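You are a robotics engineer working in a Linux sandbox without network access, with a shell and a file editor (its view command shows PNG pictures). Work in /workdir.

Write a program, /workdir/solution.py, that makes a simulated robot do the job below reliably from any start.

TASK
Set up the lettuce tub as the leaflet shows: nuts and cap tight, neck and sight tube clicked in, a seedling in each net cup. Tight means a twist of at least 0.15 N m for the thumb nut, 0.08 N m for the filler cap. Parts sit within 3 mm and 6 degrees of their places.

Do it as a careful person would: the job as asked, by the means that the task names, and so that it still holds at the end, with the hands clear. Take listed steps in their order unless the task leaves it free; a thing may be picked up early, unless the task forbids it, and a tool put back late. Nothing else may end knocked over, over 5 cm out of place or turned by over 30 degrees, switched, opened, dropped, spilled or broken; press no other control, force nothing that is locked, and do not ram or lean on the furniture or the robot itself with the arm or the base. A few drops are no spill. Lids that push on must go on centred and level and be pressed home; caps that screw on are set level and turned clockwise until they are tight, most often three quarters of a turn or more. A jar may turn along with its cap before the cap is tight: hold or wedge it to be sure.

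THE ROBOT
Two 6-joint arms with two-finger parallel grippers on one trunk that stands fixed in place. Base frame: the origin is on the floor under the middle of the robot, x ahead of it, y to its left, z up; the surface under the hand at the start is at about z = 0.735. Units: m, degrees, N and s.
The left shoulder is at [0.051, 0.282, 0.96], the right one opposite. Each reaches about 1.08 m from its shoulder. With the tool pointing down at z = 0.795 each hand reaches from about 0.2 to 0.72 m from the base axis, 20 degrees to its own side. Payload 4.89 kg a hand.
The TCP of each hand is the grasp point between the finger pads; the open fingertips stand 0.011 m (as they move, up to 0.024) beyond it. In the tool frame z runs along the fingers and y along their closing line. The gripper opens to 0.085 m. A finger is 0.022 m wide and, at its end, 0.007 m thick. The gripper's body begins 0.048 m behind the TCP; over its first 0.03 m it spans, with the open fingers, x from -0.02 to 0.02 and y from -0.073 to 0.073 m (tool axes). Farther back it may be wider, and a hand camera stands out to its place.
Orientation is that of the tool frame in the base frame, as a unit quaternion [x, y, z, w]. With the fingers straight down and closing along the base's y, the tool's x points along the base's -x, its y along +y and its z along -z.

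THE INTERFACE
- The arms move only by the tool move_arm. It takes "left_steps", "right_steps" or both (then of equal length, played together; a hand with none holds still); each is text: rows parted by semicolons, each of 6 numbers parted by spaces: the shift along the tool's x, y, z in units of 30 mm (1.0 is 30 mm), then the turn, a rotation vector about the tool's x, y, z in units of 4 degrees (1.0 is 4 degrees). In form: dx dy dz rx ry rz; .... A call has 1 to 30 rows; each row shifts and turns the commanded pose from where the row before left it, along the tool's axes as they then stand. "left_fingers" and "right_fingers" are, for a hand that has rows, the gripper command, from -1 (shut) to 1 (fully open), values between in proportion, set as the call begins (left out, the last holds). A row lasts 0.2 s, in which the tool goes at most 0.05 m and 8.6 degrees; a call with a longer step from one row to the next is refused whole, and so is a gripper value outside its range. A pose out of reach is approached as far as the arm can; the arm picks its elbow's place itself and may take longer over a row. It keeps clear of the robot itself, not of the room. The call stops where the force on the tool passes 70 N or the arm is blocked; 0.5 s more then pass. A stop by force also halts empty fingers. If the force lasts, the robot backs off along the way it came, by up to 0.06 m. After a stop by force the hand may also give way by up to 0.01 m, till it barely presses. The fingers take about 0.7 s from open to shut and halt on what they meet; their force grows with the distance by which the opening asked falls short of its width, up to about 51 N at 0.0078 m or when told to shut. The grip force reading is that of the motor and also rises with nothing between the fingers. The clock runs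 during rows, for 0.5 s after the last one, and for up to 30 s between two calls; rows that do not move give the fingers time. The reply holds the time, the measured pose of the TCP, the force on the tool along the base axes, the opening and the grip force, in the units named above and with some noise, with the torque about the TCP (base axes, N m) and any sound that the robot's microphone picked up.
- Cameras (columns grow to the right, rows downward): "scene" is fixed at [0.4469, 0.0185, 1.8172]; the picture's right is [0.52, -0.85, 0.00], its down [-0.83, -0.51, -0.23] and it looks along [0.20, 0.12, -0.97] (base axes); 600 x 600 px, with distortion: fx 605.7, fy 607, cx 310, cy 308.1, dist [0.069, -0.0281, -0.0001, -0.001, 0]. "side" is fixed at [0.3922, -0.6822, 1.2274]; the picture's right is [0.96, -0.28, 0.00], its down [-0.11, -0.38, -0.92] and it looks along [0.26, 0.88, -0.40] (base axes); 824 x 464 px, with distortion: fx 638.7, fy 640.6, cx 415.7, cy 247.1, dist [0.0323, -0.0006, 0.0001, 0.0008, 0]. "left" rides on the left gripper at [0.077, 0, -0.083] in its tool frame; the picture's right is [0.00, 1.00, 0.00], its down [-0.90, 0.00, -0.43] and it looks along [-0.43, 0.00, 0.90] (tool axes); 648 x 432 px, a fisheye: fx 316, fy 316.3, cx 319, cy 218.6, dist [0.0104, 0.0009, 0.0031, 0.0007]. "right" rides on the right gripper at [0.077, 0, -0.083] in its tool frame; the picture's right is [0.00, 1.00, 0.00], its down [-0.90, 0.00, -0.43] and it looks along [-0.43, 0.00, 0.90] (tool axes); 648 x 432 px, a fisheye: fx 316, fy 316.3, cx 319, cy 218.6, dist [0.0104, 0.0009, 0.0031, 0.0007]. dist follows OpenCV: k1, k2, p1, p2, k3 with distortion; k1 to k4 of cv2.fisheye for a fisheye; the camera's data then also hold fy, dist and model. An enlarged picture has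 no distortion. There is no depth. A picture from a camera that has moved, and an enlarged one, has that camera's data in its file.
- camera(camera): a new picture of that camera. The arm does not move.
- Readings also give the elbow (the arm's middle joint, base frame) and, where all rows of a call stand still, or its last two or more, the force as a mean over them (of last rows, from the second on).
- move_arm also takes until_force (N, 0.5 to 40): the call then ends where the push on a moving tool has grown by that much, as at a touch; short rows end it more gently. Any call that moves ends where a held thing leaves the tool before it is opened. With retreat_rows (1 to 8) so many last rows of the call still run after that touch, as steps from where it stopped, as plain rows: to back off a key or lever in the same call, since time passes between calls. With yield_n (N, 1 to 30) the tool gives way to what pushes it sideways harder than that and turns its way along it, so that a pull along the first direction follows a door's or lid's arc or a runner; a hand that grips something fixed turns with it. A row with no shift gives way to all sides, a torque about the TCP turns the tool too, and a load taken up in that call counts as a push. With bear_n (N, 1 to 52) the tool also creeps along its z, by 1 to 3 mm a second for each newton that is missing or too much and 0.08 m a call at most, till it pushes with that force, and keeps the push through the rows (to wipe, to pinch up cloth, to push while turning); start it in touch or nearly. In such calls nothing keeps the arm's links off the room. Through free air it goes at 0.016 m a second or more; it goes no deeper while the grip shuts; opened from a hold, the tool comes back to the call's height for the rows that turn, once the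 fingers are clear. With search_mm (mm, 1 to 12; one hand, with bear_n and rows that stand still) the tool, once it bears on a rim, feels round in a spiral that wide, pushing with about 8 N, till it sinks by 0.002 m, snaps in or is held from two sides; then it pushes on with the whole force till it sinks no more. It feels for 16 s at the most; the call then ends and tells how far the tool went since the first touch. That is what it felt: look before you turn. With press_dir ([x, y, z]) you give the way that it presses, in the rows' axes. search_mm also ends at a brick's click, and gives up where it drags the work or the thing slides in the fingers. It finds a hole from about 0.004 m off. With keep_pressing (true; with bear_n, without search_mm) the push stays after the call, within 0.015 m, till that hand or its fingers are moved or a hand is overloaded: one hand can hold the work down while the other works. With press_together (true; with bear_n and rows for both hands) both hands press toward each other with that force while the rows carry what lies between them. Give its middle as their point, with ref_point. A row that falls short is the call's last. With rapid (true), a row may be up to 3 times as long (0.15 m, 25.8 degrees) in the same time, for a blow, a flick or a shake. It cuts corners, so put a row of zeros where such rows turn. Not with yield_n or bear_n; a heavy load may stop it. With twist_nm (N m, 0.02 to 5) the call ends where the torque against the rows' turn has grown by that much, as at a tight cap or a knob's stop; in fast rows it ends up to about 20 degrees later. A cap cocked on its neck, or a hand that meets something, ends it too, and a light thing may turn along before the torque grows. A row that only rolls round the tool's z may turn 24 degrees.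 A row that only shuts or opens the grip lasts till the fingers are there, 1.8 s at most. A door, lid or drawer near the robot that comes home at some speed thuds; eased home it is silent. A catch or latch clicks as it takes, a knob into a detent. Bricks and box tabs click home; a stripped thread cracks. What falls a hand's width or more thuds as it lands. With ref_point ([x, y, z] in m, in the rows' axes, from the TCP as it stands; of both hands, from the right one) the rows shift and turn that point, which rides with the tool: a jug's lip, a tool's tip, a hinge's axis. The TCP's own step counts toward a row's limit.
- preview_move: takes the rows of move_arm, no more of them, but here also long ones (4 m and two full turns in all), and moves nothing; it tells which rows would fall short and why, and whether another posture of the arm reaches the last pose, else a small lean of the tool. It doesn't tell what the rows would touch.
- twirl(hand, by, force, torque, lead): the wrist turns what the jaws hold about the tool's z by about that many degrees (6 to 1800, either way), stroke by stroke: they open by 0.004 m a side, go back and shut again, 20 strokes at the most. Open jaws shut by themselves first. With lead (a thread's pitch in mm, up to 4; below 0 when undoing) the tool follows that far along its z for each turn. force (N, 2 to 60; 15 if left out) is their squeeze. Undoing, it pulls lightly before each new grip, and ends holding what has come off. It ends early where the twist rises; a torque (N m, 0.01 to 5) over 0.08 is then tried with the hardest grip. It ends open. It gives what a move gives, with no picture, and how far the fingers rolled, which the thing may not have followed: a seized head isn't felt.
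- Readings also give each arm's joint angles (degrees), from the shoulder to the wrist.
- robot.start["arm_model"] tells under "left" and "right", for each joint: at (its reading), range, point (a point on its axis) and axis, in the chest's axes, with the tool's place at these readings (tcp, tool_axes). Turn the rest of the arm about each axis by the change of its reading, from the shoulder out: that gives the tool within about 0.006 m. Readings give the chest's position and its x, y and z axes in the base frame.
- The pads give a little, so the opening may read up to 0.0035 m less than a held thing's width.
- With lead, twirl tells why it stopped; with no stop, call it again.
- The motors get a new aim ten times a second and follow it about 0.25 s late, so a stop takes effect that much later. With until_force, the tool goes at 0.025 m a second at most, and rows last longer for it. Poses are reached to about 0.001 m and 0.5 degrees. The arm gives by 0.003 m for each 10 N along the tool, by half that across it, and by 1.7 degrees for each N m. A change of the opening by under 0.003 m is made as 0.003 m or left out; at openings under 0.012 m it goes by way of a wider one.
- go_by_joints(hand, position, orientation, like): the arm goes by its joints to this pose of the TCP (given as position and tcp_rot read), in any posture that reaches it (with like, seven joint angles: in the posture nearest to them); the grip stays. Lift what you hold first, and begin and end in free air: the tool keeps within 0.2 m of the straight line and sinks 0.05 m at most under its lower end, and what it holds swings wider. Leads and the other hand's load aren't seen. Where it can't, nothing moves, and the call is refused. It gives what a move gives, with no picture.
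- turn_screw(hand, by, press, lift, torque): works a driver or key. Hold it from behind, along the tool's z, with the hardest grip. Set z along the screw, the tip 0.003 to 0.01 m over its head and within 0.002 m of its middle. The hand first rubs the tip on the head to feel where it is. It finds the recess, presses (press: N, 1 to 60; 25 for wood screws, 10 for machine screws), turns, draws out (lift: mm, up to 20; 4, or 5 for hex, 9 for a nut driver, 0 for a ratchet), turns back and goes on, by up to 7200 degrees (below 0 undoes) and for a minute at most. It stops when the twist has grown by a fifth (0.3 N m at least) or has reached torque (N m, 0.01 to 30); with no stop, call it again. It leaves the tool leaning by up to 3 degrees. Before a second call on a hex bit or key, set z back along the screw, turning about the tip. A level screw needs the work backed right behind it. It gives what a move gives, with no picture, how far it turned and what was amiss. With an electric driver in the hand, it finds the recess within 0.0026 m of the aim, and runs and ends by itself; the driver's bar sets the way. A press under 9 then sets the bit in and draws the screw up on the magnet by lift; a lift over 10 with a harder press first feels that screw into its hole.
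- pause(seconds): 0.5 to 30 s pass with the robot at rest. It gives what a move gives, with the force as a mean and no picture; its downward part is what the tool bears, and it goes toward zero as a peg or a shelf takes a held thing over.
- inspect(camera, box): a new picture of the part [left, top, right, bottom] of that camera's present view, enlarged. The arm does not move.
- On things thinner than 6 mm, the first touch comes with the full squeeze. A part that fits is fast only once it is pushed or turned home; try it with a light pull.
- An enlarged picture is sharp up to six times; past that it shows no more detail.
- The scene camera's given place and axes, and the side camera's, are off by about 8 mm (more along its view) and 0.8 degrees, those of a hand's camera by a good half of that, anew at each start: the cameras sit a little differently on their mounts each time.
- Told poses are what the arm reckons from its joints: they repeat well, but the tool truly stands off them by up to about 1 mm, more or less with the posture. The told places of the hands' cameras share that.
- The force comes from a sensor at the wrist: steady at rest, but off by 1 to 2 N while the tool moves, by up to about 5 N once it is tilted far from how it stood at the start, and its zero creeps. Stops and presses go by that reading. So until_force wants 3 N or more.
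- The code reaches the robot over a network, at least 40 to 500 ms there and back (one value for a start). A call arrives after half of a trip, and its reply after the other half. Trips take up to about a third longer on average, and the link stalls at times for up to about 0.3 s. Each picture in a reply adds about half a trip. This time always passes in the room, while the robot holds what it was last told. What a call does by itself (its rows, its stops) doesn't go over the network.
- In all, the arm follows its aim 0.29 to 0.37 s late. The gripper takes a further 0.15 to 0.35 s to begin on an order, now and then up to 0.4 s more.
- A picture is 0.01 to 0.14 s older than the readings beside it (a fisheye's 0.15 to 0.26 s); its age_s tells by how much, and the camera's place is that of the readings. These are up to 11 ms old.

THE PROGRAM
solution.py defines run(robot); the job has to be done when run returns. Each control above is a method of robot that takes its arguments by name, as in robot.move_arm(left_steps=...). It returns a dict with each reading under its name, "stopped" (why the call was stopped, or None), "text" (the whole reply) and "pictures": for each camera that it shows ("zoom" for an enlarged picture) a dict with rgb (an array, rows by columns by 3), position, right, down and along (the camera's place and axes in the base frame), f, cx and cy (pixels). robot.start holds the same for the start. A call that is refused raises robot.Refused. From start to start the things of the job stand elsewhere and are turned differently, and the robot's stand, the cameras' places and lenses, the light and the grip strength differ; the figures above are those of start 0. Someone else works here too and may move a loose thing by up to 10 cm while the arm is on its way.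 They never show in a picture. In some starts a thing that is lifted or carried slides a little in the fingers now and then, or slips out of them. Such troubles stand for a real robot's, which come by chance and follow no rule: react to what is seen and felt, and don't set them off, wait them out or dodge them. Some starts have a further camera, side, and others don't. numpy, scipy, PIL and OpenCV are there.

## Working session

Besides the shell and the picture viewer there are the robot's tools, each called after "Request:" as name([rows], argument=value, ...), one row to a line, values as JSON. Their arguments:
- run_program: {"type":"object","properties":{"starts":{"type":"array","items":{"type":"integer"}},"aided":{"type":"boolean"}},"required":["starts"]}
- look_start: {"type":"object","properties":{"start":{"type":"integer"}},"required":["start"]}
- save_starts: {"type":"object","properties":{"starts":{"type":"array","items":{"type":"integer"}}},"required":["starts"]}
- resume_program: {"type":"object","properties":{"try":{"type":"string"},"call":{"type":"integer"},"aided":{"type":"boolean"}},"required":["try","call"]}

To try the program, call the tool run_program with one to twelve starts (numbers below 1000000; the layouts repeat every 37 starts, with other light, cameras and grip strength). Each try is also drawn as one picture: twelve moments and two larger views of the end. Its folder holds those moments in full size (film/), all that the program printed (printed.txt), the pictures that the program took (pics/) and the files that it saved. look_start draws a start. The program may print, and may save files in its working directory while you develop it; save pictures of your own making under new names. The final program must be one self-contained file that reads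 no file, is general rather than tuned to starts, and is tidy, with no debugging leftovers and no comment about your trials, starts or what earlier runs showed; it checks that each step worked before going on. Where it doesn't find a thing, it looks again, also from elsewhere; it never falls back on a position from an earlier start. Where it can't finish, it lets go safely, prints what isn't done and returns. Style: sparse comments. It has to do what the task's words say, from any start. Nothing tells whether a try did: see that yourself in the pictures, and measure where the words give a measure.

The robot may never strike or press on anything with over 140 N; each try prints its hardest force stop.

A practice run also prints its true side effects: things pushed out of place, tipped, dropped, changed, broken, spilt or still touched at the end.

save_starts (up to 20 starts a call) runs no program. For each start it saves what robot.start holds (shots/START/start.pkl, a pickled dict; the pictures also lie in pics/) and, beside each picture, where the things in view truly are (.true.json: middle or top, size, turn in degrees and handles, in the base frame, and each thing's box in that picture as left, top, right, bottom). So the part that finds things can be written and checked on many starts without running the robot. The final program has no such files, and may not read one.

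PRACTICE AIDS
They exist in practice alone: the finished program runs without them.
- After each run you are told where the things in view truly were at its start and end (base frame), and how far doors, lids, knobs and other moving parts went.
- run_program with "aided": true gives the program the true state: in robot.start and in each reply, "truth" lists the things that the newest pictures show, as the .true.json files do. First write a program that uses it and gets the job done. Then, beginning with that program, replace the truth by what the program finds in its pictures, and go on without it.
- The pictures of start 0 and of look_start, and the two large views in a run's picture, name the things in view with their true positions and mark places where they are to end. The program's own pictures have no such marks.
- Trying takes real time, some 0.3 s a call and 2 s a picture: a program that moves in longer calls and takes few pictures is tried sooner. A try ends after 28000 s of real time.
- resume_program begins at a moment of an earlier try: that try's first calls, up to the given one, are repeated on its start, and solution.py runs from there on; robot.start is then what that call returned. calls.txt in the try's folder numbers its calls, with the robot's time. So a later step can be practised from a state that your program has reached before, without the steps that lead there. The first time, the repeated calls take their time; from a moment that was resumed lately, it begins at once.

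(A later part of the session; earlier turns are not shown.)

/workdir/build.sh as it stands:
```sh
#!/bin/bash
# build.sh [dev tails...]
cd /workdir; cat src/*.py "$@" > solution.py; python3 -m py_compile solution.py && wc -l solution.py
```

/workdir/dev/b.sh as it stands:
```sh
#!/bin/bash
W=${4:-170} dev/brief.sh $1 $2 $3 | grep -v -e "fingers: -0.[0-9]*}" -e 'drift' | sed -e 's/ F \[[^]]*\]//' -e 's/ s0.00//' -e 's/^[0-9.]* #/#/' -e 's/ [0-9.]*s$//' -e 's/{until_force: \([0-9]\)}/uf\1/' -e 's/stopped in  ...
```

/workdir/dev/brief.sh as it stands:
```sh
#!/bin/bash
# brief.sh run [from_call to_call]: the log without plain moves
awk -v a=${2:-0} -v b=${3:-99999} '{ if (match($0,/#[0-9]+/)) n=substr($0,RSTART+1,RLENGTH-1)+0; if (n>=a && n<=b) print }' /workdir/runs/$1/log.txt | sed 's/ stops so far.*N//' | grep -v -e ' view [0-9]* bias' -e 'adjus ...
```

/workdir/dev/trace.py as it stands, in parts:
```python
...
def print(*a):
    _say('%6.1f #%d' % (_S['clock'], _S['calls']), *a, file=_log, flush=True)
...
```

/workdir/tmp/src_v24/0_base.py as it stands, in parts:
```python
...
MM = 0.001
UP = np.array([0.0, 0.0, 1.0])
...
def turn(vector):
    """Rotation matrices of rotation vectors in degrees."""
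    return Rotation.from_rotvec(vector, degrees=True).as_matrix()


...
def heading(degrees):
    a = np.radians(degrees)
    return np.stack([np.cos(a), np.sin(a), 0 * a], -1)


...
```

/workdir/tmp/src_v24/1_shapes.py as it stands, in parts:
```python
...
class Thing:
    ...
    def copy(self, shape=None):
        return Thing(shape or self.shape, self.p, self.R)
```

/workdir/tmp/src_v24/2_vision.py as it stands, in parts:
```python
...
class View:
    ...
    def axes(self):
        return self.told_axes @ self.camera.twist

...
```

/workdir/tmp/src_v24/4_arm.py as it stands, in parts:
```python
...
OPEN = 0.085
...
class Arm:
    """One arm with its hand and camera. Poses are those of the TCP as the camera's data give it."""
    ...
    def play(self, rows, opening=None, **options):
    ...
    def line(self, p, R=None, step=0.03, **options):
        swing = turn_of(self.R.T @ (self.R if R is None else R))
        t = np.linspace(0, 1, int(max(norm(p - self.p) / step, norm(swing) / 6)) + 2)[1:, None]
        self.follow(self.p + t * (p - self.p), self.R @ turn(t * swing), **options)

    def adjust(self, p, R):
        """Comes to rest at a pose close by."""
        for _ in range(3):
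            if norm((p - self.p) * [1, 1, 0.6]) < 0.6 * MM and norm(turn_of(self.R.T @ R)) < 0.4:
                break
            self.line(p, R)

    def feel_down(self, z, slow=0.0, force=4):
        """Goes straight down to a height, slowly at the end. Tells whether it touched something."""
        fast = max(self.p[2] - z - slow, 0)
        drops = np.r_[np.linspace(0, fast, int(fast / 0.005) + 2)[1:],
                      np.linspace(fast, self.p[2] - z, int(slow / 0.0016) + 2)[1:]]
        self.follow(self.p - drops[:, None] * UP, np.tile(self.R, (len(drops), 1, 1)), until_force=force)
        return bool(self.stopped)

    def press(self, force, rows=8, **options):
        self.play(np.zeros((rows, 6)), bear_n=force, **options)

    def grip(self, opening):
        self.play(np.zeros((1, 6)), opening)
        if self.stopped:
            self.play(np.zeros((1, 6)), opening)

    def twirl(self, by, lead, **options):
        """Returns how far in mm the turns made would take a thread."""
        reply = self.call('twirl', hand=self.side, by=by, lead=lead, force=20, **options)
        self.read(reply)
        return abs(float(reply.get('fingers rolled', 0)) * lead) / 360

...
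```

View /workdir/tmp/s.png

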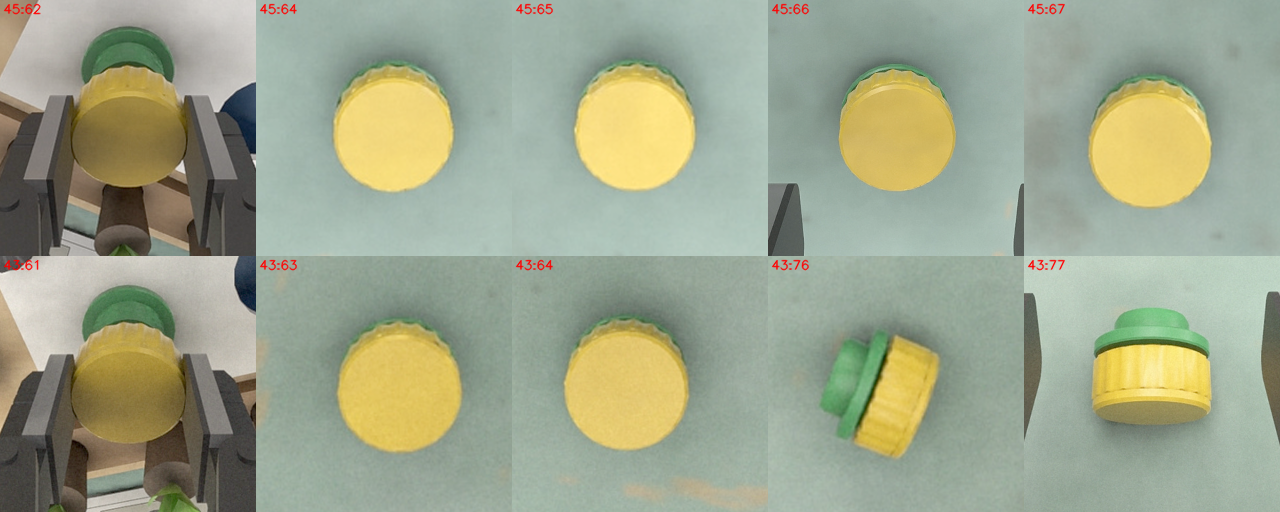

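```bash
cd /workdir && dev/b.sh 024_start41 606 612 200; dev/b.sh 019_start5 0 9999 220 | grep -B6 -A14 -m1 "pop" | cut -c1-220; dev/b.sh 024_start43 228 249 200 | tail -14; ls exp; cat exp/lib0.py | head -50
```

```text
#607 twir r 1 {by: 1800, lead: 2, force: 20, torque: 0.13} [ 51.7 -98.3 37.2] w51.6 g0.1 the twist at the wrist rose to the torque asked for fingers rolled: 824.0 strokes: 7
#608 move r 1 {fingers: 0.12} [ 51.7 -98.3 37.2] w47.6 g0.1 
#259 examine cap@[-205. 120. -80.] t0 s1.00 -> cap@[-204. 120.9 -80. ] t0 s0.99 [75, 76]
#259 plan cap@[-204. 120.9 -80. ] t0 s0.99 0 -> right lean 0 width 35 open 48 cost 1.7 cap@[ 52.3 -99.8 9.2] t0
#260 move r 5 {fingers: 0.12} [-203.9 120.8 1.1] w48.3 g0.0 
#261 confirm cap@[-203.9 120.9 -80. ] t0 s1.00 [ 0.18 -0.06 -0. ] shows 1.00
#266 load cap@[ 50.9 -99.6 35.2] t0 s0.88 [ 0.75 -0.05 -0.76] [0.04 0.26 0. ] shows 0.92 view 78
#274 move r 12 uf4 [ 51.2 -99.7 49.5] w34.7 g30.8 TOUCH r5
#275 move r 8 {bear_n: 8, search_mm: 4} [ 54.1 -101.7 44.1] w34.7 g31.3 the right tool went since the first touch: [0.0026, -0.0023, -0.0054] HEARD pop
#277 move r 8 {bear_n: 50} [ 54.4 -101.8 28.5] w34.3 g31.3 
#278 twir r 1 {by: 1800, lead: 2, force: 20, torque: 0.13} [ 54.3 -102.1 28.9] w52.4 g0.1 the twist at the wrist rose to the torque asked for fingers rolled: 0.0 strokes: 2 HEARD snap
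#279 twir r 1 {by: -1800, lead: -2, force: 20} [ 53.9 -100.7 30.8] w35.7 g39.7 it has come off its thread and is still held fingers rolled: -161.0 strokes: 3 HEARD pop
#280 Trying again: the filler cap did not run down its thread.
#283 load cap@[-199. 123.7 -43.4] t1 s0.52 [-6.29 -0.09 -4.17] [ 0.04 0.27 -0.01] shows 0.94 view 79
#284 move r 15 uf3 [-204. 120.6 -47.8] w35.7 g40.0 TOUCH r9
#285 move r 1 {fingers: 0.12} [-204. 120.6 -47.8] w48.3 g0.1 
#292 examine cap@[-202.1 124.1 -72.8] t21 s0.83 -> cap@[-205.1 121.3 -56.9] t8 s1.00 [81, 82]
#292 plan cap@[-205.1 121.3 -56.9] t8 s1.00 0 -> right lean 0 width 35 open 48 cost 1.6 cap@[-205. -240. -80.] t0
#293 move r 6 {fingers: 0.12} [-201.8 120.1 24.1] w48.3 g0.0 
#294 confirm cap@[-204.5 120.8 -57.6] t1 s1.00 [-0.27 -0.17 -0.58] shows 1.00
#302 load cap@[-204.1 -240. -49.6] t0 s0.90 [0.55 0.17 0.14] [0.01 0.15 0.01] shows 0.90 view 84
#303 move r 15 uf3 [-202.3 -239.5 -31.4] w34.3 g30.9 TOUCH r4
#304 move r 1 {fingers: 0.12} [-203.5 -239.6 -31.1] w48.3 g0.2 
#230 load neck@[ 50.6 -99.2 17.1] t1 s0.83 [-0.4 0.03 0.97] [-0.18 0.99 0.03] shows 0.88 view 57
#230 track [2.21 2.39 0. ] yaw 0.21 view 57
#236 move l 8 {bear_n: 50} [ 53.8 -97.8 33.3] w26.4 g42.8 HEARD snap
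#242 examine cap@[-214.7 -222.3 -79. ] t0 s0.99 -> cap@[-213.7 -224.1 -79. ] t0 s0.99 [58, 59]
#242 plan cap@[-213.7 -224.1 -79. ] t0 s0.99 0 -> left lean 0 width 35 open 48 lack 0.0 cost 1.5 cap@[ 52.9 -97.7 12.8] t0
#243 move l 6 {fingers: 0.12} [-214. -223.9 1.9] w48.4 g0.1 
#244 confirm cap@[-213.7 -223.8 -79. ] t0 s1.00 [-0.04 0.28 0. ] shows 1.00
#249 load cap@[ 52.6 -97.3 35.9] t0 s0.88 [ 0.38 0.27 -0.49] [-0.22 0.51 -0.02] shows 0.90 view 61
#249 track [ 0.07 -0.19 0. ] yaw 0.21 view 61
#249 OFFSET [ 2.27 -1.05 0. ]
cal1.py
cal2.py
e1.py
e2.py
e3.py
e4.py
e5.py
lib0.py
m1.py
m2.py
m3.py
m4.py
off.py
q.py
sor0.py
vis0.py
import time, pickle
import numpy as np, cv2
from scipy.spatial.transform import Rotation as Rot
np.set_printoptions(precision=4, suppress=True, linewidth=160)
def unit(v):
    v=np.asarray(v,float); return v/np.linalg.norm(v)
def rv(v): return Rot.from_rotvec(v).as_matrix()
def Rz(d): return rv([0,0,np.radians(d)])
def Ry(d): return rv([0,np.radians(d),0])
def Rx(d): return rv([np.radians(d),0,0])
DOWN=np.diag([-1.,1,-1])
def down(yaw=0,pitch=0,roll=0): return Rz(yaw)@DOWN@Ry(pitch)@Rx(roll)
CAM_P=np.array([0.077,0,-0.083])
a=np.radians(25.5)
CAM_R=np.array([[0,1,0],[-np.cos(a),0,-np.sin(a)],[-np.sin(a),0,np.cos(a)]]).T
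LOG=[]
class Arm:
    def __init__(s,robot,side,st): s.robot=robot; s.side=side; s.st=st
    @property
    def p(s): return np.array(s.st['r'][s.side+'_position'])
    @property
    def R(s): return Rot.from_quat(s.st['r'][s.side+'_tcp_rot']).as_matrix()
    @property
    def F(s): return np.array(s.st['r'][s.side+'_ft_force'])
    @property
    def T(s): return np.array(s.st['r'][s.side+'_wrist_torque'])
    @property
    def w(s): return s.st['r'][s.side+'_gripper_width']
    def show(s,tag=''):
        r=s.st['r']
        print(tag,s.side,'t',r['clock'],s.p,'F',s.F,'T',s.T,'w',s.w,'gf',r[s.side+'_grasp_force'],str(r['stopped'])[:60],[l[:300] for l in r['text'].split('\n') if not l.startswith(('stopped in row','left_','right_','chest','clock','left joints','right joints'))])
    def rows(s,p,R,step=0.045):
        p0,R0=s.p,s.R
        w=Rot.from_matrix(R0.T@R).as_rotvec()
        n=int(max(1,np.ceil(np.linalg.norm(p-p0)/step),np.ceil(np.degrees(np.linalg.norm(w))/8)))
        return [np.r_[(R0@rv(w*i/n)).T@(p-p0)/n/0.03,np.degrees(w)/n/4] for i in range(n)]
    def play(s,rows,fingers=None,**kw):
        for k in range(0,len(rows),30):
            a={s.side+'_steps':';'.join(' '.join('%.5f'%v for v in r) for r in rows[k:k+30])}
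            if fingers is not None: a[s.side+'_fingers']=fingers
            s.st['r']=s.robot.move_arm(**a,**kw)
            if s.st['r']['stopped']: break
        return s.st['r']
    def go(s,p,R=None,step=0.045,**kw):
        return s.play(s.rows(np.array(p,float),s.R if R is None else R,step),**kw)
    def by(s,d,**kw): return s.go(s.p+np.array(d),**kw)
    def grip(s,w,n=1): return s.play([np.zeros(6)]*n,fingers=float(np.clip(w/0.0425-1,-1,1)))
    def look_at(s,X,dist,R,**kw):
        Rc=R@CAM_R
        return s.go(np.array(X)-Rc[:,2]*dist-R@CAM_P,R,**kw)
```

```bash
cd /workdir && sed -n 246,262p runs/024_start43/calls.txt | tr '\n' ';'; grep -E "^ +#(247|248|25[0-6]) " runs/024_start43/log.txt | cut -c1-110; cat > dev/x_peck.py <<'EOF'

# ======== experiment: taps the cap on the neck from known offsets ========
def run(robot):
    np.set_printoptions(precision=2, suppress=True)
    sounds = []; arm = Arm(robot, 'left', sounds); last = {}
    read = arm.read
    def r2(reply): last.update(reply); read(reply)
    arm.read = r2
    p0, R = arm.p.copy(), arm.R.copy()
    arm.play(np.zeros((3, 6)))
    def tap(d):
        top = p0 + (np.r_[d, 0] - 9.5 * UP) * MM
        arm.adjust(top, R); arm.play(np.zeros((3, 6))); T0 = np.array(last['left_wrist_torque']); F0 = arm.force
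        hit = arm.feel_down(top[2] - 10.5 * MM, 10.4 * MM, 4); z = (arm.p - p0) / MM
        arm.press(8); T = np.array(last['left_wrist_torque']) - T0; F = arm.force - F0
        print(np.array(d), 'touch', z, hit, 'press', (arm.p - p0) / MM, 'F', F, 'T', 1000 * T, 'contact', 1000 * np.array([-T[1] - 0.026 * F[0], T[0] - 0.026 * F[1]]) / max(F[2], 1), sounds)
        arm.line(arm.p * [1, 1, 0] + top * UP, step=0.003)
    for r in (3.5, 2.5, 1.7):
        for a in range(0, 360, 60):
            tap(r * heading(a + 10.0 * r)[:2])
            if sounds: return
EOF
./build.sh dev/x_peck.py
```

```text
246 782.0 s move_arm;247 783.5 s move_arm;248 788.9 s move_arm;249 789.0 s inspect;250 790.4 s move_arm;251 791.7 s move_arm;252 793.0 s move_arm;253 794.7 s move_arm;254 796.0 s move_arm;255 798.0 s move_arm;256 800.4 s move_arm;257 810.9 s move_arm;258 812.0 s move_arm;259 813.3 s move_arm;260 814.6 s move_arm;261 832.7 s twirl;262 834.0 s move_arm;        #247 move l 4  [-214.  -224.4  -27.1] F [ 0. -0. -1.] w34.8 g41.4 
        #248 move l 22  [ 53.1 -97.5  62.6] F [ 0. -1. -1.] w34.8 g41.4 
        #250 move l 3  [ 55.5 -98.8  62.5] F [ 0. -1. -1.] w34.8 g41.7 
        #251 move l 3  [ 55.7 -99.8  61.7] F [ 1. -0. -1.] w34.8 g41.0 
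        #252 move l 3  [ 55.7 -98.9  62.5] F [ 0. -0. -1.] w34.8 g41.5 
        #253 move l 5 {'until_force': 4} [ 55.7 -99.   54.1] F [ 0. -1. -1.] w34.8 g41.1 
        #254 move l 3  [ 55.4 -99.   53.2] F [ 0. -0. -1.] w34.8 g41.5 
        #255 move l 12 {'until_force': 4} [ 55.6 -98.8  50.7] F [ 1. -0. -0.] w34.8 g41.2 stopped in row 7 (le
        #256 move l 8 {'bear_n': 8} [ 56.1 -98.8  50. ] F [ 0. -2.  7.] w34.8 g41.8 
1726 solution.py
```

Request:
resume_program(try="024_start43", call=248)

```text
start 43: the program ran to its end; ended at 966 s after 115 calls; force stops 0; side effects: lt cap is still touched; picture: runs/025_start43/film.png
truly, at the start (base frame, m): level float middle [0.574, -0.177, 0.749], turned -90.0 degrees; holed tub lid middle [0.805, 0.46, 0.77], turned 0.0 degrees; net cup middle [0.735, -0.041, 0.767], turned 86.0 degrees; lettuce seedling middle [0.93, 0.354, 0.786], turned -90.0 degrees; net cup middle [0.76, -0.12, 0.767], turned -90.0 degrees; lettuce seedling middle [0.931, 0.284, 0.786], turned -23.0 degrees; net cup middle [0.76, -0.205, 0.767], turned -90.0 degrees; lettuce seedling middle [0.931, 0.216, 0.786], turned 44.0 degrees; net cup middle [0.845, -0.035, 0.767], turned -90.0 degrees; lettuce seedling middle [0.93, 0.146, 0.786], turned 111.0 degrees; net cup middle [0.845, -0.12, 0.767], turned -90.0 degrees; lettuce seedling middle [0.929, 0.075, 0.786], turned 178.0 degrees; net cup middle [0.845, -0.205, 0.767], turned -90.0 degrees; lettuce seedling middle [0.929, 0.004, 0.786], turned -115.0 degrees; thumb nut middle [0.504, -0.163, 0.742], turned -32.0 degrees; thumb nut middle [0.684, -0.236, 0.751], turned -68.0 degrees
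truly, at the end (base frame, m): level float middle [0.707, 0.079, 0.796], turned -106.0 degrees; holed tub lid middle [0.76, 0.18, 0.83], turned -90.0 degrees; net cup middle [0.735, -0.041, 0.767], turned 86.0 degrees; lettuce seedling middle [0.93, 0.354, 0.786], turned -90.0 degrees; net cup middle [0.76, -0.12, 0.767], turned -90.0 degrees; lettuce seedling middle [0.931, 0.284, 0.786], turned -23.0 degrees; net cup middle [0.76, -0.205, 0.767], turned -90.0 degrees; lettuce seedling middle [0.931, 0.216, 0.786], turned 44.0 degrees; net cup middle [0.845, -0.035, 0.767], turned -90.0 degrees; lettuce seedling middle [0.93, 0.146, 0.786], turned 111.0 degrees; net cup middle [0.845, -0.12, 0.767], turned -90.0 degrees; lettuce seedling middle [0.929, 0.075, 0.786], turned 178.0 degrees; net cup middle [0.845, -0.205, 0.767], turned -90.0 degrees; lettuce seedling middle [0.93, 0.004, 0.786], turned -115.0 degrees; thumb nut middle [0.76, 0.307, 0.827], turned 6.0 degrees; thumb nut middle [0.761, 0.051, 0.827], turned -157.0 degrees
[2.87 2.01] touch [  2.7   2.  -11.6] True press [  2.9   1.9 -11.8] F [-2.3  0.4  9.2] T [ 10.  20. -10.] contact [ 4.33 -0.04] []
[-0.31  3.49] touch [ -0.2   3.3 -11.7] True press [ -0.1   3.3 -11.8] F [1.2 0.2 7. ] T [-60.  20.  10.] contact [-7.31 -9.31] []
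[-3.17  1.48] touch [ -2.8   1.8 -11.8] True press [ -2.6   1.7 -11.9] F [-1.7  0.6  8.9] T [-80. -40. -20.] contact [  9.46 -10.74] []
[-2.87 -2.01] touch [ -2.4  -1.5 -11.6] True press [ -2.2  -1.6 -11.7] F [-2.   0.1  9.8] T [140. -40.  10.] contact [ 9.39 14.02] []
[ 0.31 -3.49] touch [  0.   -3.6 -11.5] True press [  0.3  -3.8 -11.7] F [-0.5  0.1  9. ] T [110. 200.  20.] contact [-20.78  11.93] []
[ 3.17 -1.48] touch [  3.2  -1.6 -11.6] True press [  3.4  -1.7 -11.6] F [-1.4  0.7  8.9] T [-10.  90.   0.] contact [-6.02 -3.17] []
[2.27 1.06] touch [  2.2   1.5 -11.6] True press [  2.6   1.3 -11.7] F [-1.5 -0.2  9.3] T [  0.  40. -10.] contact [-0.11  0.56] []
[0.22 2.49] touch [  0.4   1.8 -11.6] True press [  0.6   1.8 -11.6] F [-1.3  0.9  9.7] T [-80. 150. -10.] contact [-11.98 -10.66] []
[-2.05  1.43] touch [ -1.9   1.6 -11.5] True press [ -1.8   1.5 -11.6] F [-2.2  1.5  9.8] T [ -90. -120.   10.] contact [ 18.08 -13.16] []
[-2.27 -1.06] touch [ -2.4  -1.2 -11.8] True press [ -2.3  -1.3 -11.9] F [-1.5  0.2  9.4] T [120.  10.  20.] contact [ 3.09 12.21] []
[-0.22 -2.49] touch [ -0.2  -2.5 -11.6] True press [  0.   -2.6 -11.7] F [-2.5  0.4  9.2] T [150. -90.  40.] contact [16.85 15.17] []
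[ 2.05 -1.43] touch [  2.1  -1.  -11.6] True press [  2.4  -1.8 -12.8] F [0.5 0.2 8.9] T [10. 30. 30.] contact [-4.83  0.54] []
[1.63 0.5 ] touch [  1.7   0.8 -11.6] True press [  0.3  -0.2 -16.8] F [-8.  0.  8.] T [-170.   40.   20.] contact [ 21.   -21.25] []
[0.38 1.66] touch [  0.2   0.7 -12.5] True press [  0.3   0.1 -16.6] F [ 0.2 -5.9 10.2] T [-40. 100.  20.] contact [-10.31  11.12] []
[-1.24  1.16] touch [ -1.3   0.  -16.7] True press [ -1.3   0.  -16.7] F [-0.1 -2.6  8.1] T [110. 120.  10.] contact [-14.49  21.93] []
[-1.63 -0.5 ] touch [ -1.7  -0.5 -16.7] True press [ -1.7  -0.6 -16.8] F [-1.2  0.4  9.5] T [ 90. 160.   0.] contact [-13.56   8.38] []
[-0.38 -1.66] touch [ -0.3  -1.6 -11.9] True press [ -0.4  -1.6 -17.3] F [-0.6  1.   7.6] T [ 10. 110.   0.] contact [-12.42  -2.11] []
[ 1.24 -1.16] touch [  1.8  -1.5 -12. ] True press [  1.9  -1.7 -12.2] F [0.7 0.7 9.2] T [-60. 110.   0.] contact [-13.93  -8.5 ] []
```

```bash
cd /workdir
cat > dev/x_resnap.py <<'EOF'

# ======== experiment: what re-latches a popped neck ========
def run(robot):
    np.set_printoptions(precision=1, suppress=True)
    sounds = []; arm = Arm(robot, 'left', sounds)
    p0, R = arm.p.copy(), arm.R.copy(); p0 = p0 + np.array([0.7, 0, 0]) * MM
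    def say(s): print(s, (arm.p - p0) / MM, arm.force, 'w%.1f' % (arm.width / MM), sounds, arm.stopped[:50])
    def press(forces):
        arm.grip(0.048); say('open')
        arm.line(p0 + 0.04 * UP, R, step=0.01); arm.grip(0); arm.adjust(p0 + 0.022 * UP, R)
        arm.feel_down(p0[2] + 0.008, 0.012); say('touch')
        for f in forces:
            arm.press(f); say('press %d' % f)
        arm.line(p0 + 0.03 * UP, R); say('up'); arm.grip(0.048); arm.adjust(p0 + 0.02 * UP, R); arm.feel_down(p0[2] - MM); say('round')
    say('start')
    press((10, 25, 40, 52))
    for lift in (2.5, 6, 14):
        if sounds: break
        arm.grip(0.028); say('grip'); arm.line(arm.p + lift * MM * UP, step=0.002); say('lift %d' % lift)
        arm.feel_down(p0[2] - 3 * MM, (lift + 2) * MM); say('down')
        press((10, 25, 40, 52))
EOF
./build.sh dev/x_resnap.py
```

```text
1726 solution.py
```

Request:
resume_program(try="024_start43", call=261)

```text
start 43: the program ran to its end; ended at 864 s after 17 calls; force stops 0; side effects: none; picture: runs/026_start43/film.png
truly, at the start (base frame, m): level float middle [0.574, -0.177, 0.749], turned -90.0 degrees; holed tub lid middle [0.805, 0.46, 0.77], turned 0.0 degrees; net cup middle [0.735, -0.041, 0.767], turned 86.0 degrees; lettuce seedling middle [0.93, 0.354, 0.786], turned -90.0 degrees; net cup middle [0.76, -0.12, 0.767], turned -90.0 degrees; lettuce seedling middle [0.931, 0.284, 0.786], turned -23.0 degrees; net cup middle [0.76, -0.205, 0.767], turned -90.0 degrees; lettuce seedling middle [0.931, 0.216, 0.786], turned 44.0 degrees; net cup middle [0.845, -0.035, 0.767], turned -90.0 degrees; lettuce seedling middle [0.93, 0.146, 0.786], turned 111.0 degrees; net cup middle [0.845, -0.12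, 0.767], turned -90.0 degrees; lettuce seedling middle [0.929, 0.075, 0.786], turned 178.0 degrees; net cup middle [0.845, -0.205, 0.767], turned -90.0 degrees; lettuce seedling middle [0.929, 0.004, 0.786], turned -115.0 degrees; thumb nut middle [0.504, -0.163, 0.742], turned -32.0 degrees; thumb nut middle [0.684, -0.236, 0.751], turned -68.0 degrees
truly, at the end (base frame, m): level float middle [0.709, 0.079, 0.796], turned -105.0 degrees; holed tub lid middle [0.76, 0.181, 0.83], turned -90.0 degrees; net cup middle [0.735, -0.041, 0.767], turned 86.0 degrees; lettuce seedling middle [0.93, 0.354, 0.786], turned -90.0 degrees; net cup middle [0.76, -0.12, 0.767], turned -90.0 degrees; lettuce seedling middle [0.931, 0.284, 0.786], turned -23.0 degrees; net cup middle [0.76, -0.205, 0.767], turned -90.0 degrees; lettuce seedling middle [0.931, 0.216, 0.786], turned 44.0 degrees; net cup middle [0.845, -0.035, 0.767], turned -90.0 degrees; lettuce seedling middle [0.93, 0.146, 0.786], turned 111.0 degrees; net cup middle [0.845, -0.12, 0.767], turned -90.0 degrees; lettuce seedling middle [0.929, 0.075, 0.786], turned 178.0 degrees; net cup middle [0.845, -0.205, 0.767], turned -90.0 degrees; lettuce seedling middle [0.93, 0.004, 0.786], turned -115.0 degrees; thumb nut middle [0.759, 0.308, 0.827], turned 6.0 degrees; thumb nut middle [0.761, 0.052, 0.827], turned -157.0 degrees
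start [-0.7  0.   0. ] [ 0.3 -1.2  1.9] w34.3 ['pop'] it has come off its thread and is still held
open [-1.  -0.1 -1. ] [ 0.7 -0.2 -0.2] w48.0 ['pop'] 
touch [ 0.2  0.8 12. ] [ 0.3 -0.3 -0.4] w0.0 ['pop'] stopped in row 10 (left hand): the force on the to
press 10 [ 0.9  0.7 11.5] [-1.1  0.3 10. ] w0.0 ['pop'] 
press 25 [ 1.2  0.7 11.1] [-3.6  1.5 24.4] w0.0 ['pop'] 
press 40 [ 1.8  0.8 10.5] [-6.8  3.4 40.2] w0.0 ['pop'] 
press 52 [2.1 0.1 9.7] [-8.8  1.4 52.6] w0.0 ['pop'] 
up [ 1.9  0.6 10.4] [ 5.  -1.3 15.6] w0.0 ['pop'] 
round [ 0.6 -0.2 -0.2] [ 0.3 -0.4 -0.5] w48.0 ['pop']
```

```bash
cd /workdir && grep -E "^ +#(23[4-9]|26[3-9]) " runs/024_start43/log.txt | cut -c1-130; python3 - <<'EOF'
s=open('/workdir/dev/x_resnap.py').read()
s=s.replace("if sounds: break","if 'snap' in sounds: break").replace("    press((10, 25, 40, 52))\n    for lift","    for lift").replace("arm.line(p0 + 0.03 * UP, R); say('up')","arm.line(p0 + 0.045 * UP, R); say('up')").replace("press((10, 25, 40, 52))","press((25, 50))")
open('/workdir/dev/x_resnap.py','w').write(s)
EOF
./build.sh dev/x_resnap.py
```

```text
        #234 move l 5 {'until_force': 4} [ 53.3 -97.3  53.1] F [ 0. -0. -0.] w26.8 g42.8 
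        #235 move l 11 {'until_force': 4} [ 53.5 -97.7  44.1] F [-1.  0.  3.] w26.8 g42.8 
        #236 move l 8 {'bear_n': 50} [ 53.8 -97.8  33.3] F [-9.  2. 50.] w26.4 g42.8  HEARD 'snap'
        #237 move l 1 {'fingers': -0.09} [ 53.7 -97.8  33.4] F [ 0.  0. -1.] w39.2 g0.1 
        #238 move l 5  [ 53.  -96.9  65.6] F [ 0. -0. -1.] w38.7 g0.0 
        #239 move l 8 {'fingers': 1.0} [-214.3 -222.5   77.4] F [ 1. -0.  0.] w85.1 g0.2 
        #263 move l 7  [ 51.7 -97.3  84.6] F [ 0. -0. -1.] w48.0 g0.0 
        #264 move l 3 {'fingers': -1.0} [ 53.3 -97.6  83.5] F [ 1. -0. -1.] w0.0 g34.4 
        #265 move l 12 {'until_force': 4} [ 53.2 -97.6  57.5] F [ 1. -0.  2.] w0.0 g32.6 
        #266 move l 8 {'bear_n': 50} [ 54.4 -98.   55.3] F [-7.  4. 50.] w0.0 g32.5 
        #267 move l 3  [ 52.4 -98.4  56.1] F [1. 0. 1.] w0.0 g33.6 
        #268 move l 1 {'fingers': 0.12} [ 52.3 -98.2  55.7] F [ 0. -0. -1.] w48.0 g0.0 
        #269 move l 6 {'until_force': 4} [ 52.4 -98.   45.2] F [ 0. -0. -0.] w48.0 g0.0 
1725 solution.py
```

Request:
resume_program(try="024_start43", call=261)

```text
start 43: the program ran to its end; ended at 919 s after 49 calls; force stops 0; side effects: none; picture: runs/027_start43/film.png
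truly, at the start (base frame, m): level float middle [0.574, -0.177, 0.749], turned -90.0 degrees; holed tub lid middle [0.805, 0.46, 0.77], turned 0.0 degrees; net cup middle [0.735, -0.041, 0.767], turned 86.0 degrees; lettuce seedling middle [0.93, 0.354, 0.786], turned -90.0 degrees; net cup middle [0.76, -0.12, 0.767], turned -90.0 degrees; lettuce seedling middle [0.931, 0.284, 0.786], turned -23.0 degrees; net cup middle [0.76, -0.205, 0.767], turned -90.0 degrees; lettuce seedling middle [0.931, 0.216, 0.786], turned 44.0 degrees; net cup middle [0.845, -0.035, 0.767], turned -90.0 degrees; lettuce seedling middle [0.93, 0.146, 0.786], turned 111.0 degrees; net cup middle [0.845, -0.12, 0.767], turned -90.0 degrees; lettuce seedling middle [0.929, 0.075, 0.786], turned 178.0 degrees; net cup middle [0.845, -0.205, 0.767], turned -90.0 degrees; lettuce seedling middle [0.929, 0.004, 0.786], turned -115.0 degrees; thumb nut middle [0.504, -0.163, 0.742], turned -32.0 degrees; thumb nut middle [0.684, -0.236, 0.751], turned -68.0 degrees
truly, at the end (base frame, m): level float middle [0.709, 0.079, 0.796], turned -105.0 degrees; holed tub lid middle [0.76, 0.181, 0.83], turned -90.0 degrees; net cup middle [0.735, -0.041, 0.767], turned 86.0 degrees; lettuce seedling middle [0.93, 0.354, 0.786], turned -90.0 degrees; net cup middle [0.76, -0.12, 0.767], turned -90.0 degrees; lettuce seedling middle [0.931, 0.284, 0.786], turned -23.0 degrees; net cup middle [0.76, -0.205, 0.767], turned -90.0 degrees; lettuce seedling middle [0.931, 0.216, 0.786], turned 44.0 degrees; net cup middle [0.845, -0.035, 0.767], turned -90.0 degrees; lettuce seedling middle [0.93, 0.146, 0.786], turned 111.0 degrees; net cup middle [0.845, -0.12, 0.767], turned -90.0 degrees; lettuce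 seedling middle [0.929, 0.075, 0.786], turned 178.0 degrees; net cup middle [0.845, -0.205, 0.767], turned -90.0 degrees; lettuce seedling middle [0.93, 0.004, 0.786], turned -115.0 degrees; thumb nut middle [0.759, 0.308, 0.827], turned 6.0 degrees; thumb nut middle [0.762, 0.052, 0.827], turned -157.0 degrees
start [-0.7  0.   0. ] [ 0.3 -1.2  1.9] w34.3 ['pop'] it has come off its thread and is still held
grip [-0.5  0.  -0.1] [ 0.4 -1.1  2.6] w34.3 ['pop'] 
lift 2 [-0.8 -0.2  0.9] [ 0.3 -0.5 -0.2] w34.3 ['pop'] 
down [-0.6 -0.1 -0.1] [ 0.3 -1.1  3. ] w34.3 ['pop'] 
open [-0.6  0.3 -2.8] [ 0.2 -0.2 -0.7] w48.0 ['pop'] 
touch [ 0.5  0.1 12. ] [ 1.  -0.2  0.3] w0.0 ['pop'] stopped in row 10 (left hand): the force on the to
press 25 [ 1.1 -0.1 10.9] [-4.6  1.7 25.1] w0.0 ['pop'] 
press 50 [ 2.  -0.6  9.7] [-9.9  2.6 48.7] w0.0 ['pop'] 
up [-0.1  1.1 17.2] [ 0.   0.  -1.3] w0.0 ['pop'] 
round [-0.3 -0.4 -1. ] [ 0.7  0.2 -0.6] w48.4 ['pop'] 
grip [-0.3 -0.4 -0.8] [ 0.5  0.3 -0.3] w34.3 ['pop'] 
lift 6 [-0.2 -0.5  5.1] [-0.2 -0.9 -1.3] w34.3 ['pop'] 
down [-0.1 -0.5  0.2] [ 0.5 -0.4  0.6] w34.3 ['pop'] stopped in row 8 (left hand): the force on the too
open [-0.1 -0.5  0.2] [ 0.5 -0.6 -0.4] w48.0 ['pop'] 
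touch [-0.3 -0.2 12.1] [ 0.  -0.4  0.5] w0.0 ['pop'] stopped in row 10 (left hand): the force on the to
press 25 [ 0.7 -0.2 11.1] [-5.1  1.8 24.8] w0.0 ['pop'] 
press 50 [ 1.  -0.3  9.6] [-8.4  3.5 49.2] w0.0 ['pop'] 
up [ 0.1 -0.4 16.9] [ 0.6  0.5 -0.8] w0.0 ['pop'] 
round [ 0.6 -0.1 -0.7] [ 0.5 -1.  -0.2] w48.8 ['pop'] 
grip [ 0.7 -0.1 -0.6] [ 0.6 -1.  -0.4] w34.3 ['pop'] 
lift 14 [ 0.2 -0.1 12.8] [ 0.  -0.8 -1. ] w34.3 ['pop'] 
down [-0.1  0.1  0.5] [ 0.1 -0.1  0.9] w34.3 ['pop'] stopped in row 13 (left hand): the force on the to
open [-0.1  0.1  0.6] [ 0.  -0.2 -0.1] w48.0 ['pop'] 
touch [ 0.3 -0.2 12. ] [0.5 0.  0.1] w0.0 ['pop'] stopped in row 10 (left hand): the force on the to
press 25 [ 0.9 -0.2 11. ] [-5.4  2.5 26.1] w0.0 ['pop'] 
press 50 [ 1.4 -0.8  9.6] [-9.9  1.  49.8] w0.0 ['pop'] 
up [ 0.3  0.6 16.8] [ 0.3 -0.4 -1. ] w0.0 ['pop'] 
round [ 0.1 -0.5 -0.3] [ 0.4 -0.2 -0.3] w48.8 ['pop']
```

```bash
cd /workdir && grep -h "'bear_n': 50" runs/0{19,20,22,23,24}_start*/log.txt | grep -v "w0.0" | awk '{s=($0 ~ /snap/)?"snap":"none"; k=($0 ~ /search/)?"search":"plain"; w=($0 ~ /w(1[5-9])\./)?"tube":"neck"; print w,k,s}' | sort | uniq -c; cat > dev/x_resnap.py <<'EOF'

# ======== experiment: what re-latches a popped neck ========
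def run(robot):
    np.set_printoptions(precision=1, suppress=True)
    sounds = []; arm = Arm(robot, 'left', sounds)
    p0, R = arm.p.copy(), arm.R.copy(); p0 = p0 + np.array([0.7, 0, 0]) * MM
    def say(s): print(s, (arm.p - p0) / MM, arm.force, 'w%.1f' % (arm.width / MM), sounds, arm.stopped[:50])
    def touch():
        arm.adjust(p0 + 0.022 * UP, R); arm.feel_down(p0[2] + 0.008, 0.012); say('touch')
    arm.grip(0.048); arm.line(p0 + 0.04 * UP, R, step=0.01); arm.grip(0)
    touch(); arm.press(52, rows=20, yield_n=1.5); say('yield'); arm.line(p0 + 0.055 * UP, R); say('up')
    if 'snap' in sounds: return
    touch()
    for i in range(12):
        arm.line(arm.p - (12 if i < 2 else 2) * MM * UP, step=0.002); say('deeper')
        if arm.force[2] > 62 or 'snap' in sounds or arm.stopped: break
    arm.line(p0 + 0.06 * UP, R); say('up')
EOF
./build.sh dev/x_resnap.py
```

```text
      1 neck plain none
     35 neck plain snap
     35 tube plain snap
1722 solution.py
```

Request:
resume_program(try="024_start43", call=261)

```text
start 43: the program ran to its end; ended at 869 s after 19 calls; force stops 0; side effects: none; picture: runs/028_start43/film.png
truly, at the start (base frame, m): level float middle [0.574, -0.177, 0.749], turned -90.0 degrees; holed tub lid middle [0.805, 0.46, 0.77], turned 0.0 degrees; net cup middle [0.735, -0.041, 0.767], turned 86.0 degrees; lettuce seedling middle [0.93, 0.354, 0.786], turned -90.0 degrees; net cup middle [0.76, -0.12, 0.767], turned -90.0 degrees; lettuce seedling middle [0.931, 0.284, 0.786], turned -23.0 degrees; net cup middle [0.76, -0.205, 0.767], turned -90.0 degrees; lettuce seedling middle [0.931, 0.216, 0.786], turned 44.0 degrees; net cup middle [0.845, -0.035, 0.767], turned -90.0 degrees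; lettuce seedling middle [0.93, 0.146, 0.786], turned 111.0 degrees; net cup middle [0.845, -0.12, 0.767], turned -90.0 degrees; lettuce seedling middle [0.929, 0.075, 0.786], turned 178.0 degrees; net cup middle [0.845, -0.205, 0.767], turned -90.0 degrees; lettuce seedling middle [0.929, 0.004, 0.786], turned -115.0 degrees; thumb nut middle [0.504, -0.163, 0.742], turned -32.0 degrees; thumb nut middle [0.684, -0.236, 0.751], turned -68.0 degrees
truly, at the end (base frame, m): level float middle [0.71, 0.079, 0.796], turned -105.0 degrees; holed tub lid middle [0.76, 0.181, 0.83], turned -90.0 degrees; net cup middle [0.735, -0.041, 0.767], turned 86.0 degrees; lettuce seedling middle [0.93, 0.354, 0.786], turned -90.0 degrees; net cup middle [0.76, -0.12, 0.767], turned -90.0 degrees; lettuce seedling middle [0.932, 0.284, 0.786], turned -23.0 degrees; net cup middle [0.76, -0.205, 0.767], turned -90.0 degrees; lettuce seedling middle [0.931, 0.216, 0.786], turned 44.0 degrees; net cup middle [0.845, -0.035, 0.767], turned -90.0 degrees; lettuce seedling middle [0.93, 0.146, 0.786], turned 111.0 degrees; net cup middle [0.845, -0.12, 0.767], turned -90.0 degrees; lettuce seedling middle [0.929, 0.075, 0.786], turned 178.0 degrees; net cup middle [0.845, -0.205, 0.767], turned -90.0 degrees; lettuce seedling middle [0.93, 0.004, 0.786], turned -115.0 degrees; thumb nut middle [0.759, 0.308, 0.827], turned 6.0 degrees; thumb nut middle [0.762, 0.052, 0.827], turned -157.0 degrees
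touch [ 0.8 -0.2 12. ] [ 1.3 -0.3  0.5] w0.0 ['pop'] stopped in row 10 (left hand): the force on the to
yield [ 1.4 -1.1  9.6] [ 0.4 -1.  50.9] w0.0 ['pop'] 
up [-3.   1.  24.4] [ 0.4 -0.3 -1. ] w0.0 ['pop'] 
touch [ 0.8  0.6 10.7] [0.5 0.  0. ] w0.0 ['pop'] stopped in row 11 (left hand): the force on the to
deeper [1.  0.4 9.9] [-4.1  1.5 19.1] w0.0 ['pop'] 
deeper [1.3 0.2 9.6] [-8.6  2.9 40.7] w0.0 ['pop'] 
deeper [1.3 0.2 9.6] [-9.7  3.5 44.4] w0.0 ['pop'] 
deeper [1.4 0.1 9.5] [-10.9   3.8  48. ] w0.0 ['pop'] 
deeper [1.4 0.1 9.5] [-11.4   4.   51.5] w0.0 ['pop'] 
deeper [1.5 0.  9.5] [-12.1   4.3  54.9] w0.0 ['pop'] 
deeper [ 1.6 -0.1  9.6] [-13.1   4.2  58.3] w0.0 ['pop'] 
deeper [ 1.6 -0.1  9.6] [-13.    2.6  61.9] w0.0 ['pop'] 
deeper [ 1.6 -0.2  9.6] [-14.    2.7  65.6] w0.0 ['pop'] 
up [ 1.   1.3 22.8] [ 0.1 -0.9 -1.1] w0.0 ['pop']
```

```bash
cd /workdir && cat > dev/x_resnap.py <<'EOF'

# ======== experiment: what re-latches a popped neck ========
def run(robot):
    np.set_printoptions(precision=1, suppress=True)
    sounds = []; arm = Arm(robot, 'left', sounds); read = arm.read
    def r2(reply):
        read(reply)
        if reply.get('heard'): print('   heard', reply['heard'])
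    arm.read = r2
    p0, R = arm.p.copy(), arm.R.copy(); p0 = p0 + np.array([0.7, 0, 0]) * MM; cap = p0 - 0.03 * UP; ims = []
    def say(s): print(s, (arm.p - p0) / MM, arm.force, 'w%.1f' % (arm.width / MM), sounds, arm.stopped[:50])
    def touch():
        arm.grip(0); arm.adjust(p0 + 0.022 * UP, R); arm.feel_down(p0[2] + 0.008, 0.012); say('touch')
    def look():
        arm.line(p0 + 0.07 * UP, R, opening=OPEN)
        for roll in (0, -80):
            Q = arm.axes(p0, -UP, float(roll)) @ turn([0, -35, 0]); arm.line(cap - 0.085 * Q[:, 2] + 0.015 * UP, Q)
            b = arm.bias.copy(); v = arm.look(cap, 0.04); arm.p, arm.bias = arm.p - arm.bias + b, b
            ims.append(cv2.resize(v.rgb[..., ::-1], (400, 400))); arm.line(p0 + 0.07 * UP, arm.axes(p0, -UP, float(roll)))
        arm.line(p0 + 0.05 * UP, R)
    arm.grip(0.048); arm.line(p0 + 0.04 * UP, R, step=0.01); look()
    touch(); arm.press(52, rows=20, yield_n=1.5); say('yield'); arm.line(p0 + 0.055 * UP, R); say('up'); look()
    touch(); arm.line(p0 + 0.03 * UP, R)
    arm.grip(0.048); arm.adjust(p0 + 0.02 * UP, R); arm.feel_down(p0[2] - 2 * MM); say('round')
    for _ in range(2):
        print(arm.twirl(1800, 2, torque=0.13)); say('twirl')
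        if arm.stopped: break
    look()
    cv2.imwrite('neck.png', np.vstack([np.hstack(ims[0::2]), np.hstack(ims[1::2])]))
EOF
./build.sh dev/x_resnap.py
```

```text
1734 solution.py
```

Request:
resume_program(try="024_start43", call=261)

```text
start 43: the program ran to its end; ended at 1058 s after 43 calls; force stops 0; side effects: none; picture: runs/029_start43/film.png
truly, at the start (base frame, m): level float middle [0.574, -0.177, 0.749], turned -90.0 degrees; holed tub lid middle [0.805, 0.46, 0.77], turned 0.0 degrees; net cup middle [0.735, -0.041, 0.767], turned 86.0 degrees; lettuce seedling middle [0.93, 0.354, 0.786], turned -90.0 degrees; net cup middle [0.76, -0.12, 0.767], turned -90.0 degrees; lettuce seedling middle [0.931, 0.284, 0.786], turned -23.0 degrees; net cup middle [0.76, -0.205, 0.767], turned -90.0 degrees; lettuce seedling middle [0.931, 0.216, 0.786], turned 44.0 degrees; net cup middle [0.845, -0.035, 0.767], turned -90.0 degrees; lettuce seedling middle [0.93, 0.146, 0.786], turned 111.0 degrees; net cup middle [0.845, -0.12, 0.767], turned -90.0 degrees; lettuce seedling middle [0.929, 0.075, 0.786], turned 178.0 degrees; net cup middle [0.845, -0.205, 0.767], turned -90.0 degrees; lettuce seedling middle [0.929, 0.004, 0.786], turned -115.0 degrees; thumb nut middle [0.504, -0.163, 0.742], turned -32.0 degrees; thumb nut middle [0.684, -0.236, 0.751], turned -68.0 degrees
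truly, at the end (base frame, m): level float middle [0.709, 0.079, 0.796], turned -105.0 degrees; holed tub lid middle [0.76, 0.181, 0.83], turned -90.0 degrees; net cup middle [0.735, -0.041, 0.767], turned 86.0 degrees; lettuce seedling middle [0.93, 0.354, 0.786], turned -90.0 degrees; net cup middle [0.76, -0.12, 0.767], turned -90.0 degrees; lettuce seedling middle [0.931, 0.284, 0.786], turned -23.0 degrees; net cup middle [0.76, -0.205, 0.767], turned -90.0 degrees; lettuce seedling middle [0.931, 0.216, 0.786], turned 44.0 degrees; net cup middle [0.845, -0.035, 0.767], turned -90.0 degrees; lettuce seedling middle [0.93, 0.146, 0.786], turned 111.0 degrees; net cup middle [0.845, -0.12, 0.767], turned -90.0 degrees; lettuce seedling middle [0.929, 0.075, 0.786], turned 178.0 degrees; net cup middle [0.845, -0.205, 0.767], turned -90.0 degrees; lettuce seedling middle [0.93, 0.004, 0.786], turned -115.0 degrees; thumb nut middle [0.759, 0.308, 0.827], turned 6.0 degrees; thumb nut middle [0.761, 0.052, 0.827], turned -157.0 degrees
touch [ 0.5  0.5 12.1] [ 0.3  0.1 -0.4] w0.0 ['pop'] stopped in row 10 (left hand): the force on the to
yield [ 1.6 -0.6  9.9] [-0.3 -3.  52.9] w0.0 ['pop'] 
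up [-2.5  2.  23.8] [ 0.  -0.7 -1.3] w0.0 ['pop'] 
touch [ 0.   0.3 10.8] [0.6 0.  0.3] w0.0 ['pop'] stopped in row 10 (left hand): the force on the to
round [ 0.3  0.  -2.1] [ 0.2 -0.5 -0.6] w48.4 ['pop'] 
5.611111111111111
twirl [-0.8 -0.7  2.8] [ 0.7 -0.2  0.1] w51.3 ['pop'] 
4.944444444444445
twirl [-0.4 -0.2  4. ] [ 0.2 -0.3 -0.9] w51.3 ['pop']
```

View /workdir/runs/029_start43/neck.png

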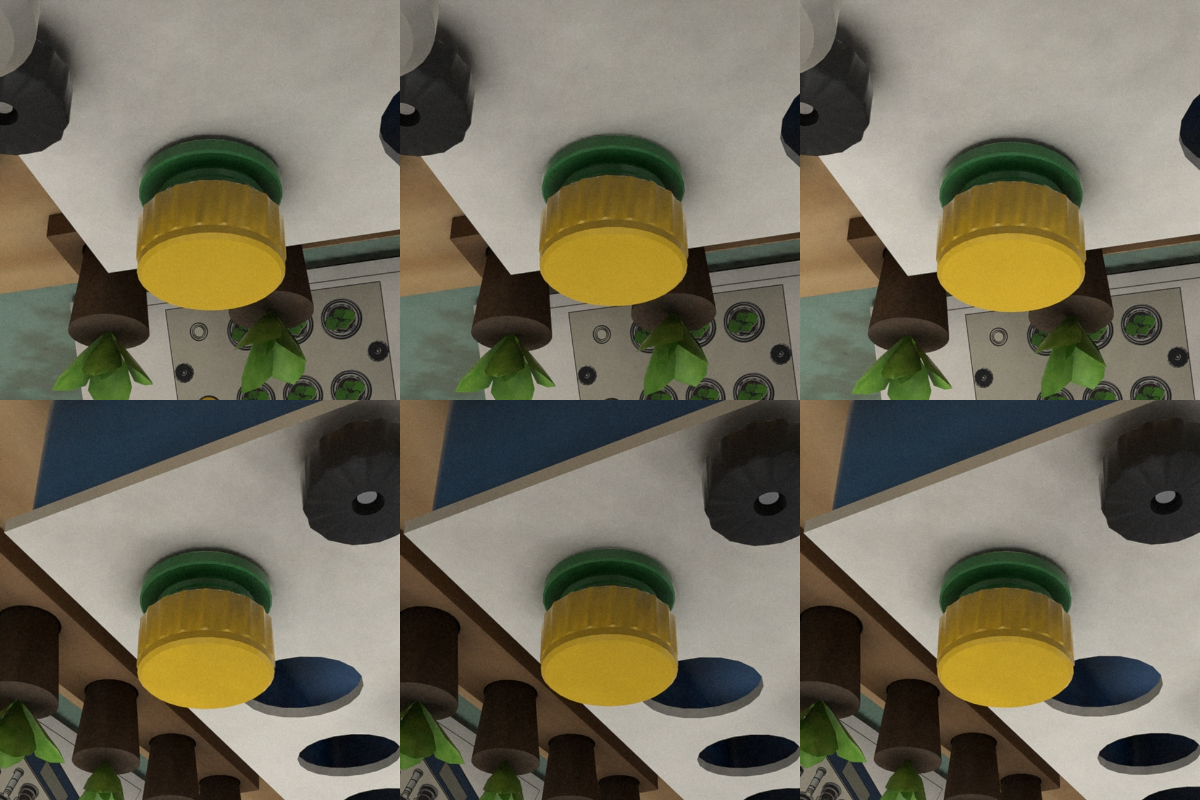

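```bash
cd /workdir && cat > dev/x_resnap.py <<'EOF'

# ======== experiment: what re-latches a popped neck ========
def run(robot):
    np.set_printoptions(precision=1, suppress=True)
    sounds = []; arm = Arm(robot, 'left', sounds); read = arm.read
    def r2(reply):
        read(reply)
        if reply.get('heard'): print('   heard', reply['heard'])
    arm.read = r2
    p0, R = arm.p.copy(), arm.R.copy(); p0 = p0 + np.array([0.7, 0, 0]) * MM
    def say(s): print(s, (arm.p - p0) / MM, arm.force, 'w%.1f' % (arm.width / MM), sounds, arm.stopped[:50], 'roll %.0f' % arm.roll(arm.p, arm.R))
    say('start')
    for depth in (12.5, 4):
        arm.grip(0.048); arm.adjust(p0, R); arm.feel_down(p0[2] - depth * MM); say('down')
        arm.grip(0.028); say('grip'); arm.press(50); say('press'); arm.grip(0.048); say('open'); arm.line(p0 + 0.03 * UP, R); say('up')
        if 'snap' in sounds: return
    sign = np.sign(arm.roll(arm.p, arm.R))
    arm.adjust(p0, R); arm.grip(0.028)
    for k in range(3):
        for s in (-sign, sign):
            rows = np.zeros((30, 6)); rows[:, 5] = s * 1.3
            if s == sign: arm.grip(0.048); arm.play(rows); arm.adjust(p0, arm.R); arm.grip(0.028)
            else: arm.play(rows, bear_n=25); say('turned')
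        if 'snap' in sounds: return
EOF
./build.sh dev/x_resnap.py
```

```text
1729 solution.py
```

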